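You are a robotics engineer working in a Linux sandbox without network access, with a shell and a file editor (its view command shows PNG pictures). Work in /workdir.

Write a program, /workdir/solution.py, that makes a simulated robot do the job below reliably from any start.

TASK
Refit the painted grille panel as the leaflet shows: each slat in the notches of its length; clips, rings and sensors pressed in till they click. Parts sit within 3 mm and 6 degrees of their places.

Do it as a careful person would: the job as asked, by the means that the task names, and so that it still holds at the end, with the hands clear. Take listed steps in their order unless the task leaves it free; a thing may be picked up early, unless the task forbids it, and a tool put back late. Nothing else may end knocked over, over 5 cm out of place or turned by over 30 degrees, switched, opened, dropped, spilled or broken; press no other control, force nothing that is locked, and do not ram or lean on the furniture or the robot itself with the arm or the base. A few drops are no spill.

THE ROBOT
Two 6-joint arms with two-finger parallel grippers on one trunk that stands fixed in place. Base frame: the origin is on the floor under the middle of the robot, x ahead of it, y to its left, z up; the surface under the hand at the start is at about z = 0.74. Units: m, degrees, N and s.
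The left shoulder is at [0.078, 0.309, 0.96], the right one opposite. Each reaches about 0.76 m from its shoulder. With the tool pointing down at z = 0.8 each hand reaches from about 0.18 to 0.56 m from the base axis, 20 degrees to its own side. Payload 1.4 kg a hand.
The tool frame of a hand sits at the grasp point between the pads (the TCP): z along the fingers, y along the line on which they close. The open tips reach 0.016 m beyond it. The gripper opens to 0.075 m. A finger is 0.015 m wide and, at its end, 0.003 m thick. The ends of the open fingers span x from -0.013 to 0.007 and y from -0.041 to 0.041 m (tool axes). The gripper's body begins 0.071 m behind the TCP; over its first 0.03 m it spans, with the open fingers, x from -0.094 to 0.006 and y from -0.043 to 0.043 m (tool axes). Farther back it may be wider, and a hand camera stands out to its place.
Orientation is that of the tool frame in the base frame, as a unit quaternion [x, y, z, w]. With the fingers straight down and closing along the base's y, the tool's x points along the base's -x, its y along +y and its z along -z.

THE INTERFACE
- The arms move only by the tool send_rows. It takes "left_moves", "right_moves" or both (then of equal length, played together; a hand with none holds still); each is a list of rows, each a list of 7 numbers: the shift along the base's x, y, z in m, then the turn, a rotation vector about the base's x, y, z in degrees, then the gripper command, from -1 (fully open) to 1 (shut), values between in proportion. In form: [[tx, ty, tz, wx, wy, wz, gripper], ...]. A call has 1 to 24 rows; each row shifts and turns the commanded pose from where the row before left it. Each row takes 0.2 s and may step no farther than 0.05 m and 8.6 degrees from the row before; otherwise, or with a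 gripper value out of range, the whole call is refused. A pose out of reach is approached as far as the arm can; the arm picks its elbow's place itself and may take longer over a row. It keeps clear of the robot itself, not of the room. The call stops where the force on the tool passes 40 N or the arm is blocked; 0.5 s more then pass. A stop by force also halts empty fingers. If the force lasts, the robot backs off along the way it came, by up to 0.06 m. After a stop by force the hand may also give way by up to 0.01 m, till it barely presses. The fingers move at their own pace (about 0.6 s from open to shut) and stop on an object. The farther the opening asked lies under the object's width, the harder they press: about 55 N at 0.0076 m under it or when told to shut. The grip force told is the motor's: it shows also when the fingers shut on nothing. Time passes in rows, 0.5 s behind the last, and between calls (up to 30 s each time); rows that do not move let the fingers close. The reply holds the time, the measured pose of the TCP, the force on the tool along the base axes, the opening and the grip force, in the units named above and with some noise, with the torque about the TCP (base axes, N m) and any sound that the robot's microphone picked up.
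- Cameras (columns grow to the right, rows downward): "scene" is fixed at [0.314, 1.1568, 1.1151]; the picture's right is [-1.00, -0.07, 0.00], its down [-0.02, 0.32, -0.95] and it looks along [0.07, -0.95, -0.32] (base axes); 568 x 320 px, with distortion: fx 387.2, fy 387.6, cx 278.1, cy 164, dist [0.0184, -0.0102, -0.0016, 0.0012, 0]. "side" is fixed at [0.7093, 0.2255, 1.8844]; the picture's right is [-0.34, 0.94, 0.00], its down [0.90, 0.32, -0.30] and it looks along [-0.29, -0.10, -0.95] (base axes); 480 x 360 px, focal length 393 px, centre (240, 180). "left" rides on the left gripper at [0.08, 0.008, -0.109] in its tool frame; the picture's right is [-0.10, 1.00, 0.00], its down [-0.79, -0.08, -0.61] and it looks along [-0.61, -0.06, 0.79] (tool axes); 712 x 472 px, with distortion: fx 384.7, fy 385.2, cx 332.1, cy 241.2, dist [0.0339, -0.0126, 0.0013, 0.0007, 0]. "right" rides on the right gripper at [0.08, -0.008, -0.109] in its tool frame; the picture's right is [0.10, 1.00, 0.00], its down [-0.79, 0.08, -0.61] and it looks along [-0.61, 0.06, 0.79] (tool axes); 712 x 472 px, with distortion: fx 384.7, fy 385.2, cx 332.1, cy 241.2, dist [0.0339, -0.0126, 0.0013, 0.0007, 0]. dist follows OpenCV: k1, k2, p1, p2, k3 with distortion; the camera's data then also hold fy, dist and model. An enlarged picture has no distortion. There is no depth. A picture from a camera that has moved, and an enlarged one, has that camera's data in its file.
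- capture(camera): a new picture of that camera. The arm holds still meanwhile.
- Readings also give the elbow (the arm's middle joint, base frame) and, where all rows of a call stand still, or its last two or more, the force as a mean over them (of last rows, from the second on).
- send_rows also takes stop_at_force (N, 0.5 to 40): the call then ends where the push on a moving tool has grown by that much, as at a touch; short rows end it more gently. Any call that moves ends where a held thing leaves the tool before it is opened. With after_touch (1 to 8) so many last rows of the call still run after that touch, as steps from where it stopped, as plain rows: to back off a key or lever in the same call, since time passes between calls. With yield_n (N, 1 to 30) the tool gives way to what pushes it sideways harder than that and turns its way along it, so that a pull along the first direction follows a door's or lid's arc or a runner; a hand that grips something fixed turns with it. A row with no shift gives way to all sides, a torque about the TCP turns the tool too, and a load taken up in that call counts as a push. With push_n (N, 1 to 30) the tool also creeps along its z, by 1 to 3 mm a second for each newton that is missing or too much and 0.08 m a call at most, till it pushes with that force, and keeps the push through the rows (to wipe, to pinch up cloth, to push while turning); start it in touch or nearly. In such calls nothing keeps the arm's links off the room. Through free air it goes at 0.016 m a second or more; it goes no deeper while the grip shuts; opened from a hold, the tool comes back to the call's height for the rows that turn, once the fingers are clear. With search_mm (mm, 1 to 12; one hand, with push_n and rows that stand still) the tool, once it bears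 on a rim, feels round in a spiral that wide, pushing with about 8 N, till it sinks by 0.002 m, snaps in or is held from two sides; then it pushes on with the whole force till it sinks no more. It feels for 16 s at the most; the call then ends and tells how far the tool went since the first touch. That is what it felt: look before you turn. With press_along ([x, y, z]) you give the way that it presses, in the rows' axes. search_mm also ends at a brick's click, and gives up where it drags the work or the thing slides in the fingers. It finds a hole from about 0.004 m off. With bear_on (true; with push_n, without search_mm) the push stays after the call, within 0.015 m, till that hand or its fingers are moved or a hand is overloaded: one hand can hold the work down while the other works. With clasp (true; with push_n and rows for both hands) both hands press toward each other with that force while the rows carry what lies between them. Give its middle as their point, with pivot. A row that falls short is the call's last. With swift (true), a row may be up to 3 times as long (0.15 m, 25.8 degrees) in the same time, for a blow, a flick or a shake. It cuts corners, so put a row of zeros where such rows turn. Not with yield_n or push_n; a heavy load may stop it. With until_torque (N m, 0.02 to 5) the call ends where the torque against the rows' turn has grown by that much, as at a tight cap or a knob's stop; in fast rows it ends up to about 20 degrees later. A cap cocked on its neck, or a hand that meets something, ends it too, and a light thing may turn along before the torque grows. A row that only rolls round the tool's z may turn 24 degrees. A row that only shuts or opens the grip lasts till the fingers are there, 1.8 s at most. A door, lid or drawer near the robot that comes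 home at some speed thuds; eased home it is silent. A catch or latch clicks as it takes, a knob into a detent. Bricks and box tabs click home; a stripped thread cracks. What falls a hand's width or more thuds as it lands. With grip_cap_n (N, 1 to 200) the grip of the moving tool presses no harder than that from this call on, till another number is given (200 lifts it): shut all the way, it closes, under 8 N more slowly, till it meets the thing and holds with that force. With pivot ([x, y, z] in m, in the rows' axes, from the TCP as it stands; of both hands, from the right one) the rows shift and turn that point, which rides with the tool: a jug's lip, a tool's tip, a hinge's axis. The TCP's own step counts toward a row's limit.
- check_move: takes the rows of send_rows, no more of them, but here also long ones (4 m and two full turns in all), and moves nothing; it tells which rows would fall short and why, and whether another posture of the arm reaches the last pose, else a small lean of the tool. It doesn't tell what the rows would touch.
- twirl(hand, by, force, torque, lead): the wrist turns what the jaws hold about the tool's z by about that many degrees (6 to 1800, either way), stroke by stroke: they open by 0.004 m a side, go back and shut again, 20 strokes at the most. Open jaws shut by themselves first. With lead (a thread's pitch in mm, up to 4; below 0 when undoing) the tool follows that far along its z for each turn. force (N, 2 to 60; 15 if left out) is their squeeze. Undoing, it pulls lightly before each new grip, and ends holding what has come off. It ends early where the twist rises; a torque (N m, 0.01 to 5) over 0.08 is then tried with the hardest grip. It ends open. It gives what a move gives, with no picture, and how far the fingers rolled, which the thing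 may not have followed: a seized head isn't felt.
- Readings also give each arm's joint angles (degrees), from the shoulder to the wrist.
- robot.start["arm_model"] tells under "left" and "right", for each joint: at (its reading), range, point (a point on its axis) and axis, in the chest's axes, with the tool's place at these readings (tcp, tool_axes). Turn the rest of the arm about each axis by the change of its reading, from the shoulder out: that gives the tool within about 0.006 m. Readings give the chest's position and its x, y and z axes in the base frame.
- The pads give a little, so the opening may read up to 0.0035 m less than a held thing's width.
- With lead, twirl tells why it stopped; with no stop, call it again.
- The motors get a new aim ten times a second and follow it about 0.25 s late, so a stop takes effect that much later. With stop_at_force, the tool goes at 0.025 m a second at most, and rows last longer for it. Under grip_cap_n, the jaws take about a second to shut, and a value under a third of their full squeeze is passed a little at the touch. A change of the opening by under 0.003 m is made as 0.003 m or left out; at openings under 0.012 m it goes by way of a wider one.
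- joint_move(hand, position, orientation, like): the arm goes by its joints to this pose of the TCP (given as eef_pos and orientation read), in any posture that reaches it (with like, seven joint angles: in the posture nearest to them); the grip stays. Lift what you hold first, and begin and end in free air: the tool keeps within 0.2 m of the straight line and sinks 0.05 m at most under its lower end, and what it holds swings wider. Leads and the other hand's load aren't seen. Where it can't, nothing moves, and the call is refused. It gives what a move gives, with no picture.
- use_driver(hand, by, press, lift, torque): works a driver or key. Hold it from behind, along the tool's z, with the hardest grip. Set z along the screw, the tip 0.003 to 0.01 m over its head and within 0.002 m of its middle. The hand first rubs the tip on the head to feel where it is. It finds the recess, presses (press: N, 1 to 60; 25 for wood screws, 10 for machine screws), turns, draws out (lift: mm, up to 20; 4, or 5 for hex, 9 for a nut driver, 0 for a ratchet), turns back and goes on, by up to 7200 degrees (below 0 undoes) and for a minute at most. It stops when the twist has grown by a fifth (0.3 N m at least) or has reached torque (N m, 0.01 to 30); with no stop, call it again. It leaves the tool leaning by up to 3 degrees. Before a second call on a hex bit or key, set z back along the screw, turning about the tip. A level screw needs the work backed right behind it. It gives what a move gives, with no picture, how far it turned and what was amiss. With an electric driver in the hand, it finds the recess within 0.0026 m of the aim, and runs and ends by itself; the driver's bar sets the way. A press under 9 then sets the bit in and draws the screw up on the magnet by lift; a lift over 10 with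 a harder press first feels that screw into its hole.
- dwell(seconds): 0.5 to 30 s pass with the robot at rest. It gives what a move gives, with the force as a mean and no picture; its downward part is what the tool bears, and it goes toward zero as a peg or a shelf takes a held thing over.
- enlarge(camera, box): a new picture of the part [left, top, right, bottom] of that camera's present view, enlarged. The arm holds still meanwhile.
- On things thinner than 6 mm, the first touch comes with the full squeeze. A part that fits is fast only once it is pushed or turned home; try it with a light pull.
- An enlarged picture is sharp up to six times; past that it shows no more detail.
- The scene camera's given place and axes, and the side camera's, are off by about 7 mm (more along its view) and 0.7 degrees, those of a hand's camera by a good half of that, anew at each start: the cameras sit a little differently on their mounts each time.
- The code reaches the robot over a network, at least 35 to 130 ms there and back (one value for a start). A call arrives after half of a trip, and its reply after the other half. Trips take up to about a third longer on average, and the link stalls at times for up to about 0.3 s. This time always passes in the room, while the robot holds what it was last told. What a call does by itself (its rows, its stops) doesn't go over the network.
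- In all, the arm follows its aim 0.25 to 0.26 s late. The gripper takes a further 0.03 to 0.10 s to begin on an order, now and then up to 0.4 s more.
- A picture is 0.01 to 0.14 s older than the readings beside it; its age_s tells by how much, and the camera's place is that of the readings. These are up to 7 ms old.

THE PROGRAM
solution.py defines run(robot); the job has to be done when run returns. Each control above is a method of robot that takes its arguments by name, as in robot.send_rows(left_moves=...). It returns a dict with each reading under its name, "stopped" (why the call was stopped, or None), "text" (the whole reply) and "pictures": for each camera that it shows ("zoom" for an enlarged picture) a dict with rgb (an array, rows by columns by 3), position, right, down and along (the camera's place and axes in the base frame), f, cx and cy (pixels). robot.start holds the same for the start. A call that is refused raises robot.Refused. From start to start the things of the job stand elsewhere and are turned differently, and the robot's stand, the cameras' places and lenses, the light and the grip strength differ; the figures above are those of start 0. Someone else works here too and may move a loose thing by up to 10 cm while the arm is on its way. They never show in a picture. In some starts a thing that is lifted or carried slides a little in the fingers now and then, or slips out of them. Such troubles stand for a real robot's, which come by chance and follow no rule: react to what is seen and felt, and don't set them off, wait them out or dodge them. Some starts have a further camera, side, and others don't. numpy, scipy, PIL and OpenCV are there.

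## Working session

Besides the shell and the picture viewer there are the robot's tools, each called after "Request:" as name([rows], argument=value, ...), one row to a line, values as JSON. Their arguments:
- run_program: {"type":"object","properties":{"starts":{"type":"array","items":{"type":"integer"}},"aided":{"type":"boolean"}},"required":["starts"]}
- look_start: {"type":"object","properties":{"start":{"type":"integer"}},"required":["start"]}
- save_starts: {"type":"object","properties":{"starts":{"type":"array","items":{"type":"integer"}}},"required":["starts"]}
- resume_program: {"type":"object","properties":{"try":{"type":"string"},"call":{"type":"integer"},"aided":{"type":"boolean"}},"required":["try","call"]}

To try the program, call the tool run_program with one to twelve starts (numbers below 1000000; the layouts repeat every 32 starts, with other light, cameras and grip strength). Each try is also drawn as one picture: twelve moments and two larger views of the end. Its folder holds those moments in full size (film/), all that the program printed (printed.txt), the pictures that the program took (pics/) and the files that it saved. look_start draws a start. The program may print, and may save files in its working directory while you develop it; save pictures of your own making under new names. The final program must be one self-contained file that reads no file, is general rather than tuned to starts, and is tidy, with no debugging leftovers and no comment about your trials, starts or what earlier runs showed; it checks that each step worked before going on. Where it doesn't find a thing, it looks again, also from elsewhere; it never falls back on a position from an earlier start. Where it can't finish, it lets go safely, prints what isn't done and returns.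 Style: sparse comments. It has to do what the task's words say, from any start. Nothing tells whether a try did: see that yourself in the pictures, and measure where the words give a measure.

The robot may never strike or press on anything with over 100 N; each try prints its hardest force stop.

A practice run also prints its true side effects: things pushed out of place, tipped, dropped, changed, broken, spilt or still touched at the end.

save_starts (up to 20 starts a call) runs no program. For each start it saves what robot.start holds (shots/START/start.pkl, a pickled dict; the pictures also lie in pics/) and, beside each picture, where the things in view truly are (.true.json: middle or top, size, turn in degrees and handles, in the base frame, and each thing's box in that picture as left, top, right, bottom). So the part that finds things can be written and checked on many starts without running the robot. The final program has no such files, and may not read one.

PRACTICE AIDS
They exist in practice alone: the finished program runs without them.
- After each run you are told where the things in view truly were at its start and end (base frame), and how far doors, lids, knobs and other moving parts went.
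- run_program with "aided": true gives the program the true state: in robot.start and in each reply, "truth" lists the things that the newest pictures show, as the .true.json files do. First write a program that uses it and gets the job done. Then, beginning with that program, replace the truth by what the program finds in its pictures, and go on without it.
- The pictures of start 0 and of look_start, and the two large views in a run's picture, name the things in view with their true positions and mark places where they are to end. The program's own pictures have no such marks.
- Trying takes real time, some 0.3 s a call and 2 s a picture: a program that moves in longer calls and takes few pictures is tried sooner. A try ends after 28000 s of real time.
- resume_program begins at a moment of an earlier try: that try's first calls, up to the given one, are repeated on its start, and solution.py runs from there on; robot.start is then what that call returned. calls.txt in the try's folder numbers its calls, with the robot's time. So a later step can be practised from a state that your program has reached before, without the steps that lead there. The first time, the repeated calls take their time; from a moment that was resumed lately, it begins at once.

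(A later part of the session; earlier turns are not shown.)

```bash
cd /workdir; ls; wc -l src/*; cat src/a_geom.py src/b_shapes.py
```

```text
__pycache__
ba0.py
ba1.py
bench.py
build.py
calls.py
core.py
crop.py
devlib.py
dv.py
e1.py
e2.py
e3.py
ed.py
exp
fing.py
harness.py
kin0.py
kin1.py
leaf.py
lg.sh
meas.py
mont.py
off.py
pics
plot.py
replay.py
runs
sh.py
shots
showlog.py
solution.py
src
src_013
src_014
src_015
start0
t1.py
t10.py
t11.py
t12.py
t13.py
t14.py
t15.py
t16.py
t17.py
t18.py
t19.py
t2.py
t20.py
t21.py
t22.py
t23.py
t24.py
t25.py
t26.py
t27.py
t28.py
t29.py
t3.py
t30.py
t31.py
t32.py
t4.py
t5.py
t6.py
t7.py
t8.py
t9.py
tab.py
tmp
vis0.py
   108 src/a_geom.py
   357 src/b_shapes.py
   284 src/c_vision.py
   281 src/d_search.py
   262 src/e_arm.py
   103 src/f_plan.py
   259 src/g_bench.py
   164 src/h_grasp.py
   310 src/i_hands.py
   170 src/j_job.py
  2298 total
"""Refits the grille panel: slats, side trims, clips, fog lights, rings and sensors, in the leaflet's order."""
import contextlib
import copy
import functools
import itertools

import cv2
import numpy as np
from scipy.optimize import linear_sum_assignment
from scipy.spatial import ConvexHull
from scipy.spatial.distance import cdist
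from scipy.spatial.transform import Rotation

cv2.setNumThreads(1)
MM = 1e-3
DEG = np.pi / 180
UP = np.array([0.0, 0.0, 1.0])


# ---------------------------------------------------------------- poses

def unit(v):
    v = np.asarray(v, float)
    return v / np.maximum(np.linalg.norm(v, axis=-1, keepdims=True), 1e-12)


def norm(v):
    return float(np.linalg.norm(v))


def rot(vector):
    return cv2.Rodrigues(np.array(vector, float))[0]


def rotvec(R):
    return Rotation.from_matrix(R).as_rotvec()


def pose(R=None, p=(0, 0, 0)):
    T = np.eye(4)
    if R is not None:
        T[:3, :3] = R
    T[:3, 3] = p
    return T


def shift(x=0.0, y=0.0, z=0.0):
    offset = np.stack(np.broadcast_arrays(x, y, z), -1)
    T = np.zeros(offset.shape[:-1] + (4, 4)) + np.eye(4)
    T[..., :3, 3] = offset
    return T


def raised(T, height):
    return shift(0, 0, height) @ T


def frame(axes, origin):
    u, _, vt = np.linalg.svd(np.array(axes, float).T)
    return pose(u @ vt, origin)


def turn(axis, angle):
    """Turns about x, y or z (0, 1, 2), for one angle or many."""
    T = np.zeros(np.shape(angle) + (4, 4)) + np.eye(4)
    i, j = (axis + 1) % 3, (axis + 2) % 3
    T[..., i, i] = T[..., j, j] = np.cos(angle)
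    T[..., j, i], T[..., i, j] = np.sin(angle), -np.sin(angle)
    return T


def spin(angle):
    return turn(2, angle)


def inv(T):
    return np.linalg.inv(T)


def apply(T, points):
    origin = T[..., None, :3, 3] if np.ndim(points) > 1 else T[..., :3, 3]
    return np.asarray(points, float) @ T[..., :3, :3].swapaxes(-1, -2) + origin


def nudge(T, step):
    """T shifted by step[:3] and turned about its own origin by step[3:], both in the outer axes."""
    return pose(rot(step[3:]) @ T[:3, :3], T[:3, 3] + step[:3])


def gap(A, B):
    """The step that nudges A onto B."""
    return np.concatenate([B[..., :3, 3] - A[..., :3, 3], rotvec(B[..., :3, :3] @ A[..., :3, :3].swapaxes(-1, -2))], -1)


def heading(v):
    return float(np.arctan2(v[1], v[0]))


def wrap(angle, period=2 * np.pi):
    return (angle + period / 2) % period - period / 2


def angle_between(a, b):
    return float(np.arccos(np.clip(unit(a) @ unit(b), -1, 1)))


def turn_onto(a, b):
    return rot(unit(np.cross(a, b)) * angle_between(a, b))


# ---------------------------------------------------------------- shapes (given in mm)

PLAIN, DARK, WHITE, CHROME = range(4)
FACES = 20


def facets(corners):
    planes = ConvexHull(corners).equations
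    planes = planes[np.unique(planes.round(5) + 0.0, axis=0, return_index=True)[1]]
    return planes[np.arange(FACES) % len(planes)]


class Shape:
    """Convex solids with a tone each, and points along the edges that a camera may see."""

    def __init__(self):
        self.edges, self.corners, self.tones = [], [], []

    def solid(self, corners, tone=PLAIN):
        self.corners.append(np.array(corners, float) * MM)
        self.tones.append(tone)

    def prism(self, outline, low, high, tone=PLAIN):
        self.solid([(x, y, z) for x, y in outline for z in (low, high)], tone)

    def line(self, a, b, step, out=(0, 0, 0), bulge=0.0, margin=1.0):
        """With a bulge, this is the axis of a rounded edge, of which only the outline shows."""
        a, b = np.array(a, float), np.array(b, float)
        length = norm(b - a)
        count = max(int(round((length - 2 * margin) / step)), 1)
        for s in margin + (np.arange(count) + 0.5) * (length - 2 * margin) / count:
            self.edges.append(np.r_[(a + (b - a) * s / length) * MM, unit(b - a), out, bulge * MM])

    def circle(self, r, z, count, at=(0, 0), span=(0, 2 * np.pi)):
        for a in span[0] + (np.arange(count) + 0.5) * (span[1] - span[0]) / count:
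            c, s = np.cos(a), np.sin(a)
            self.edges.append(np.r_[np.array([at[0] + r * c, at[1] + r * s, z]) * MM, -s, c, 0, 0, 0, 0, 0])

    def drum(self, r0, z0, r1, z1, tone, at=(0, 0)):
        a = np.arange(16) * np.pi / 8
        self.solid([(at[0] + r * np.cos(b), at[1] + r * np.sin(b), z) for r, z in ((r0, z0), (r1, z1)) for b in a], tone)

    def flanks(self, r, z0, z1, step, at=(0, 0)):
        for side in (1, -1):
            self.line((*at, z0), (*at, z1), step, bulge=side * r, margin=0.5)

    def bar(self, x, y, z, tone, step, rounding=0.0, skip=()):
        self.solid(list(itertools.product(x, y, z)), tone)
        inner = np.array([x, y, z], float) + [rounding, -rounding]
        for axis in range(3):
            u, v = [k for k in range(3) if k != axis]
            for i, j in itertools.product((0, 1), (0, 1)):
                out = np.zeros(3)
                out[[u, v]] = 2 * i - 1, 2 * j - 1
                if any(out @ face > 0 for face in skip):
                    continue
                a = np.zeros(3)
                a[[u, v]] = inner[u, i], inner[v, j]
                b = a.copy()
                a[axis], b[axis] = inner[axis]
                self.line(a, b, step if norm(b - a) > 30 else 1.8, out, rounding, margin=0.5)

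    def done(self):
        self.edges = np.array(self.edges).reshape(-1, 10)
        self.tones = np.array(self.tones)
        self.planes = np.array([facets(c) for c in self.corners])
        self.middles = np.array([c.mean(0) for c in self.corners])
        self.radii = np.array([np.linalg.norm(c - c.mean(0), axis=1).max() for c in self.corners])
        self.hull = np.vstack(self.corners)
        self.hull = self.hull[ConvexHull(self.hull).vertices]
        self.middle = (self.hull.min(0) + self.hull.max(0)) / 2
        self.radius = np.linalg.norm(self.hull - self.middle, axis=1).max()
        self.points = np.vstack([self.hull, self.edges[self.edges[:, 9] < 2.5 * MM, :3][::3]])
        return self


# The world's frame is the panel's: origin in the middle of its top face, x away from the robot, y to the left.
TABLE = -30 * MM
TALLEST = TABLE + 34 * MM
NOTCH_X = (-39, -13, 13, 39)
NOTCH_DEPTH = 10
BOSSES = [(x, side * (110 + x / 4)) for side in (1, -1) for x in (-57, 57)]
BOSS_HEIGHT = 6
FOG_HOLES = [(22, 181), (22, -181)]
SENSOR_HOLES = [(-44, 166), (-44, -166)]


def panel_shape():
    s = Shape()
    for side in (1, -1):
        def at(x, y, z=0):
            return x, side * (y + x / 4), z

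        for z, step in ((0, 6), (-22, 18)):
            s.line((75, 0, z), (75, side * 203, z), step)
            s.line((-75, 0, z), (-75, side * 181, z), step)
            s.line((58, side * 220, z), (-14, side * 220, z), step * 0.6)
            s.line((-28, side * 215.64, z), (-65, side * 195.45, z), step * 0.6)
        for x in (53, -53):
            s.line((x, 0, 0), at(x, 98), 6)
        walls = [-53] + [x + d for x in NOTCH_X for d in (-5.8, 5.8)] + [53]
        for a, b in zip(walls[::2], walls[1::2]):
            s.line(at(a, 98), at(b, 98), 3.5, margin=1.5)
            s.prism([at(x, y)[:2] for x in (a, b) for y in (98, 113)], -22, 0)
        for x in NOTCH_X:
            end = side * (110.8 + x / 4)
            s.line((x - 5.8, end, 0), (x + 5.8, end, 0), 3, margin=1.5)
            for wall in (x - 5.8, x + 5.8):
                s.line(at(wall, 98), (wall, end, 0), 3, margin=1.5)
        s.prism([at(x, y)[:2] for x in (-53, 53) for y in (98, 113)], -22, -NOTCH_DEPTH - 0.5, DARK)
        s.prism([at(-75, 112)[:2], at(75, 112)[:2], (75, side * 220), (-20, side * 220), (-75, side * 190)], -22, 0)
        s.prism([(side * x, y * (113 + side * x / 4)) for x in (53, 75) for y in (1, -1)], -22, 0)
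    s.prism([(x, y * (98 + x / 4)) for x in (53, -53) for y in (1, -1)], -22, -19.5, DARK)
    s.prism([(x, y) for x in (91, -91) for y in (236, -236)], -30, -22)
    for x, y in ((80, 60), (80, -60), (-80, 60), (-80, -60), (0, 225), (0, -225)):
        dx, dy = (5, 12) if x else (12, 5)
        s.prism([(x + i * dx, y + j * dy) for i in (1, -1) for j in (1, -1)], -22, -12)
    for xy in BOSSES:
        s.drum(5.8, 0, 5.8, BOSS_HEIGHT, DARK, xy)
        s.circle(5.8, 0, 10, xy)
        s.circle(5.6, BOSS_HEIGHT - 0.2, 10, xy)
    for xy in FOG_HOLES:
        s.circle(21.3, 0, 32, xy)
    for xy in SENSOR_HOLES:
        s.circle(8, 0, 16, xy)
    return s.done()


def slat_shape(half):
    s = Shape()
    cap = half - 16
    s.bar((-cap, cap), (-5, 5), (0, 18), DARK, 14, 0.8, skip=[UP])
    s.bar((-cap, cap), (-4.8, 4.8), (18, 22), CHROME, 14, 1.3, skip=[-UP])
    for side in (1, -1):
        s.bar(sorted((side * (cap - 2), side * half)), (-5, 5), (0, 10), DARK, 14, 0.8, skip=[(-side, 0, 0)])
        s.line((-cap, 5 * side, 18.4), (cap, 5 * side, 18.4), 14)
        s.line((side * cap, -5, 18.4), (side * cap, 5, 18.4), 1.6)
    return s.done()


def trim_shape():
    s = Shape()
    s.prism([(x * a, y * b) for x in (1, -1) for y in (1, -1) for a, b in ((71, 7.4), (67.4, 11))], 0, 6, CHROME)
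    for side in (1, -1):
        for z in (0, 6):
            s.line((-65, side * 11, z), (65, side * 11, z), 6)
            s.line((side * 71, -5, z), (side * 71, 5, z), 3)
            s.circle(6.6, z, 16, (side * 58.75, 0))
    for k, (x, y) in enumerate(((1, 1), (-1, 1), (-1, -1), (1, -1))):
        s.circle(6, 6, 2, (x * 65, y * 5), (k * np.pi / 2, (k + 1) * np.pi / 2))
    s.bar((-40, 40), (-8.75, 8.75), (6, 16), CHROME, 8, 2.0, skip=[-UP])
    return s.done()


def turned_shape(profile, tones, rims, flanks):
    """A body of revolution from (radius, height) pairs."""
    s = Shape()
    for (low, high), tone in zip(profile, tones):
        s.drum(*low, *high, tone)
    for r, z in rims:
        s.circle(r, z, int(np.clip(3 * r, 8, 36)))
    for r, low, high in flanks:
        s.flanks(r, low, high, 1.4 if r < 12 else 2.5)
    return s.done()


def clip_shape():
    return turned_shape([((1.8, 0), (3, 3)), ((3, 3), (3, 14)), ((9.5, 14), (9.5, 23.6)), ((9.5, 23.6), (7.7, 25))], [DARK] * 4,
                        [(1.8, 0), (3, 3), (9.5, 14), (9.5, 23.6), (7.7, 25)], [(3, 3, 14), (9.5, 14, 23.6)])


def fog_shape():
    return turned_shape([((19, 0), (20.4, 1.6)), ((20.4, 1.6), (20.4, 16)), ((24, 16), (24, 24.6)), ((24, 24.6), (22.4, 26.1)),
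                         ((18.5, 26.1), (13, 31)), ((13, 31), (4, 34))], [DARK] * 4 + [CHROME] * 2,
                        [(19, 0), (20.4, 1.6), (24, 16), (24, 24.6), (22.4, 26.1), (18.5, 26.1)], [(20.4, 1.6, 16), (24, 16, 24.6)])


def sensor_shape():
    return turned_shape([((7, 0), (7.5, 1)), ((7.5, 1), (7.5, 16)), ((11, 16), (11, 25)), ((11, 25), (9.7, 26))], [DARK] * 2 + [WHITE] * 2,
                        [(7, 0), (7.5, 1), (11, 16), (11, 25)], [(7.5, 1, 16), (11, 16, 25)])


def ring_shape():
    s = Shape()
    for k in range(12):
        for section in (((25.7, 0), (29, 0), (29, 10), (25.7, 10)), ((20.5, 10), (29, 10), (29, 11), (27.3, 14), (20.5, 14))):
            s.solid([(r * np.cos(a), r * np.sin(a), z) for r, z in section for a in (k * np.pi / 6, (k + 1) * np.pi / 6)], CHROME)
    for r, z in ((29, 0), (29, 10.6), (27.3, 14), (19.8, 14), (19.8, 10), (24.8, 0)):
        s.circle(r, z, 36)
    s.flanks(29, 0, 10.6, 2.5)
    return s.done()


def box_shape(x, y, z):
    s = Shape()
    s.solid(list(itertools.product(x, y, z)))
    return s.done()


def leaflet_shape():
    s = Shape()
    lean = np.array([np.sin(35 * DEG), 0, np.cos(35 * DEG)])
    corners = [up * lean + (0, y, 2) for up, y in ((0, -212), (0, 212), (298, 212), (298, -212))]
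    s.solid(corners + [(x, y, 0) for x in (0, 171) for y in (-215, 215)])
    for k in range(4):
        s.line(corners[k - 1], corners[k], 14)
    return s.done()


def stand_shape():
    """The beam that carries the arms, and their upper links, in the base frame."""
    s = Shape()
    s.prism([(x, y) for x in (-120, 163) for y in (-435, 435)], 800, 863, DARK)
    for y in (-300, 300):
        s.drum(80, 863, 80, 1100, DARK, (60, y))
    return s.done()


# A finger in its tool frame, from the tip up: z, x of its back edge, thickness. Its front edge is at x = 6.3.
FINGER = ((16, -7.3, 2.9), (-11.9, -30, 7.7), (-34.7, -52, 17.2), (-48, -76, 28), (-52, -94, 30), (-71, -94, 30))


def hand_shape(width):
    s = Shape()
    for side in (1, -1):
        def at(x, y, z):
            return x, side * (y + width / MM / 2), z

        for pair in zip(FINGER, FINGER[1:]):
            s.solid([at(x, y, min(z, 15.3)) for z, back, thick in pair for x in (6.3, back) for y in (0, thick)], DARK)
        s.line(at(6.3, 2.86, 15.3), at(6.3, 7.65, -11.9), 2.5, margin=3)
        s.line(at(6.3, 7.65, -11.9), at(6.3, 14.3, -27.9), 2.5, margin=2)
        for y in (1.0, 1.45, 1.9):
            s.line(at(6.3, y - 0.2, 15.3), at(6.3, y + 0.2, 15.3), 1, margin=0)
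        s.line(at(4.5, 0, 15.3), at(-7.3, 0, 15.3), 2.2, margin=1.5)
        s.line(at(-7.3, 0, 15.3), at(-35.6, 0.92, -19.7), 3, margin=4)
    s.prism([(x, y) for x in (-94, 9) for y in (-47, 47)], -88, -59, DARK)
    return s.done()


def hand_points(width, eye):
    """Points all over the hand, its wrist and its camera; the last column is 1 for those that keep a wider berth."""
    levels, backs, thicks = np.array(FINGER)[::-1].T
    points = []
    for z in (16, 12, 8, 3, -3, -11, -22, -34, -43, -52):
        back, thick = np.interp(z, levels, backs), np.interp(z, levels, thicks)
        for x in np.linspace(back, 6.3, int((6.3 - back) / (6 if z > 0 else 14)) + 2):
            points += [(x, side * (y + width / MM / 2), z, z < -20) for side in (1, -1) for y in (0, thick)]
    points += [(x, y, -59, 1) for x in np.linspace(-94, 9, 7) for y in np.linspace(-47, 47, 7)]
    points += [(x, y, -88, 1) for x in (-94, -44, 9) for y in (-47, 0, 47)]
    points += [(36 * np.cos(a) - 44, 36 * np.sin(a), z, 1) for a in np.arange(8) * np.pi / 4 for z in (-115, -150, -190)]
    x, y, z = eye / MM + (7.5, 0, -9.5)
    points += [(x + a, y + b, z + c, 1) for a, c in ((16, -2), (2, 16), (-16, 2), (-2, -16)) for b in (12, 0, -12)]
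    points += [(a, y, z + 4, 1) for a in (10, 25, 40, 55)]
    return np.array(points, float) * (MM, MM, MM, 1)


class Scene:
    """Placed shapes, for rays and distances."""

    def __init__(self, placed):
        planes = []
        for shape, T in placed:
            normals = shape.planes[..., :3] @ T[:3, :3].T
            planes.append(np.dstack([normals, shape.planes[..., 3] - normals @ T[:3, 3]]))
        self.planes = np.concatenate(planes)
        self.middles = np.vstack([apply(T, shape.middles) for shape, T in placed])
        self.radii = np.concatenate([shape.radii for shape, _ in placed])
        self.tones = np.concatenate([shape.tones for shape, _ in placed])
        self.owners = np.concatenate([np.full(len(shape.radii), k) for k, (shape, _) in enumerate(placed)])

    def cast(self, eye, rays, grow=0.0):
        """Depth, tone and owner of what each unit ray meets first. A solid round the eye doesn't count."""
        grow = np.broadcast_to(grow, self.radii.shape)
        offset = self.middles - eye
        along = rays @ offset.T
        ray, solid = np.nonzero((offset ** 2).sum(1) - along ** 2 < (self.radii + 2 * np.abs(grow)) ** 2)
        room = grow[:, None] - self.planes[..., :3] @ eye - self.planes[..., 3]
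        slope = np.einsum("pfk,pk->pf", self.planes[solid, :, :3], rays[ray])
        t = room[solid] / np.where(np.abs(slope) < 1e-12, 1e-12, slope)
        enter = np.where(slope < 0, t, -1).max(1)
        hit = (enter < np.where(slope >= 0, t, 9).min(1)) & (enter > 0.03)
        depths = np.full(along.shape, np.inf)
        depths[ray[hit], solid[hit]] = enter[hit]
        first = depths.argmin(1)
        depth = depths.min(1)
        met = np.isfinite(depth)
        return depth, np.where(met, self.tones[first], PLAIN), np.where(met, self.owners[first], -1)


class Kind:
    """A kind of part. It is taken across width, about the height girth, with the pads above floor, at one of slides along its x.
    It meets the rim of its seat at entry over the seated height, and goes in slanted by so many degrees.
    Lengths are in mm. The first of its rests is the usual one."""

    def __init__(self, name, shape, seats, rests, width, girth, floor, entry, slides=(0,), slant=0, clicks=False):
        self.name, self.shape, self.seats, self.slant, self.clicks = name, shape, seats, slant, clicks
        self.width, self.girth, self.floor, self.entry, self.slides = (np.array(length) * MM for length in (width, girth, floor, entry, slides))
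        self.round = len(slides) == 1
        self.ends = shape.middle + np.outer((0.5, -0.5), np.ptp(shape.hull, axis=0) * np.eye(3)[2 if self.round else 0])
        self.rests = [self.grounded(T) for T in rests]

    def grounded(self, T):
        """T shifted so that the part stands on the origin."""
        middle = apply(T, self.shape.middle)
        return shift(-middle[0], -middle[1], -apply(T, self.shape.hull)[:, 2].min()) @ T

    def apart(self, A, B):
        """How far the ends of a part at A are from those of one at B, whichever way round."""
        here, there = apply(A, self.ends), apply(B, self.ends)
        return min(np.linalg.norm(here - ends, axis=1).max() for ends in (there, there[::-1]))


def seat(x, y, z, angle=0.0):
    return shift(x * MM, y * MM, z * MM) @ spin(angle)


PANEL, LEAFLET, STAND = panel_shape(), leaflet_shape(), stand_shape()
UPRIGHT, UPSIDE_DOWN, ON_SIDE, LYING, PROPPED = np.eye(4), turn(0, np.pi), turn(0, np.pi / 2), turn(1, np.pi / 2), turn(1, 77 * DEG)
SLATS = [Kind(name + " slat", slat_shape(110 + x / 4), [seat(x, 0, -NOTCH_DEPTH, np.pi / 2)], [UPRIGHT, ON_SIDE, UPSIDE_DOWN],
              width=10, girth=11, floor=7, entry=NOTCH_DEPTH, slides=np.array([48, 60, 72]) + x / 4, slant=4.5)
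         for name, x in zip(("shortest", "short", "long", "longest"), NOTCH_X)]
TRIM = Kind("side trim", trim_shape(), [seat(0, 110 * side, 0, side * np.arctan(0.25)) for side in (1, -1)],
            [UPRIGHT, UPSIDE_DOWN, turn(0, 104 * DEG)], width=17.5, girth=8, floor=8.5, entry=BOSS_HEIGHT, slides=(27, 14, 0), slant=9)
CLIP = Kind("push clip", clip_shape(), [seat(x, y, -6.5) for x, y in BOSSES], [LYING, UPSIDE_DOWN],
            width=19, girth=19, floor=13.8, entry=12.5, clicks=True)
FOG = Kind("fog light", fog_shape(), [seat(x, y, -16) for x, y in FOG_HOLES], [UPRIGHT, PROPPED, UPSIDE_DOWN],
           width=48, girth=21, floor=17.5, entry=16)
RING = Kind("fog light ring", ring_shape(), [seat(x, y, 0) for x, y in FOG_HOLES], [UPRIGHT, UPSIDE_DOWN],
            width=58, girth=6.5, floor=2.5, entry=10, clicks=True)
SENSOR = Kind("parking sensor", sensor_shape(), [seat(x, y, -16) for x, y in SENSOR_HOLES], [UPRIGHT, PROPPED, UPSIDE_DOWN],
              width=22, girth=21, floor=17.5, entry=16, clicks=True)
FAMILIES = [SLATS, [TRIM], [CLIP], [FOG], [RING], [SENSOR]]
KINDS = [kind for family in FAMILIES for kind in family]


class Part:
    """A part is astray when it lies on anything but the bare table."""

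    def __init__(self, kind, T, score=1.0, astray=False):
        self.kind, self.T, self.score, self.astray = kind, T, score, astray
        self.sight, self.edges = 0.0, 0.0
        self.seat = None

    @property
    def shape(self):
        return self.kind.shape

    @property
    def middle(self):
        return apply(self.T, self.shape.middle)

    @property
    def corners(self):
        return apply(self.T, self.shape.hull)
```

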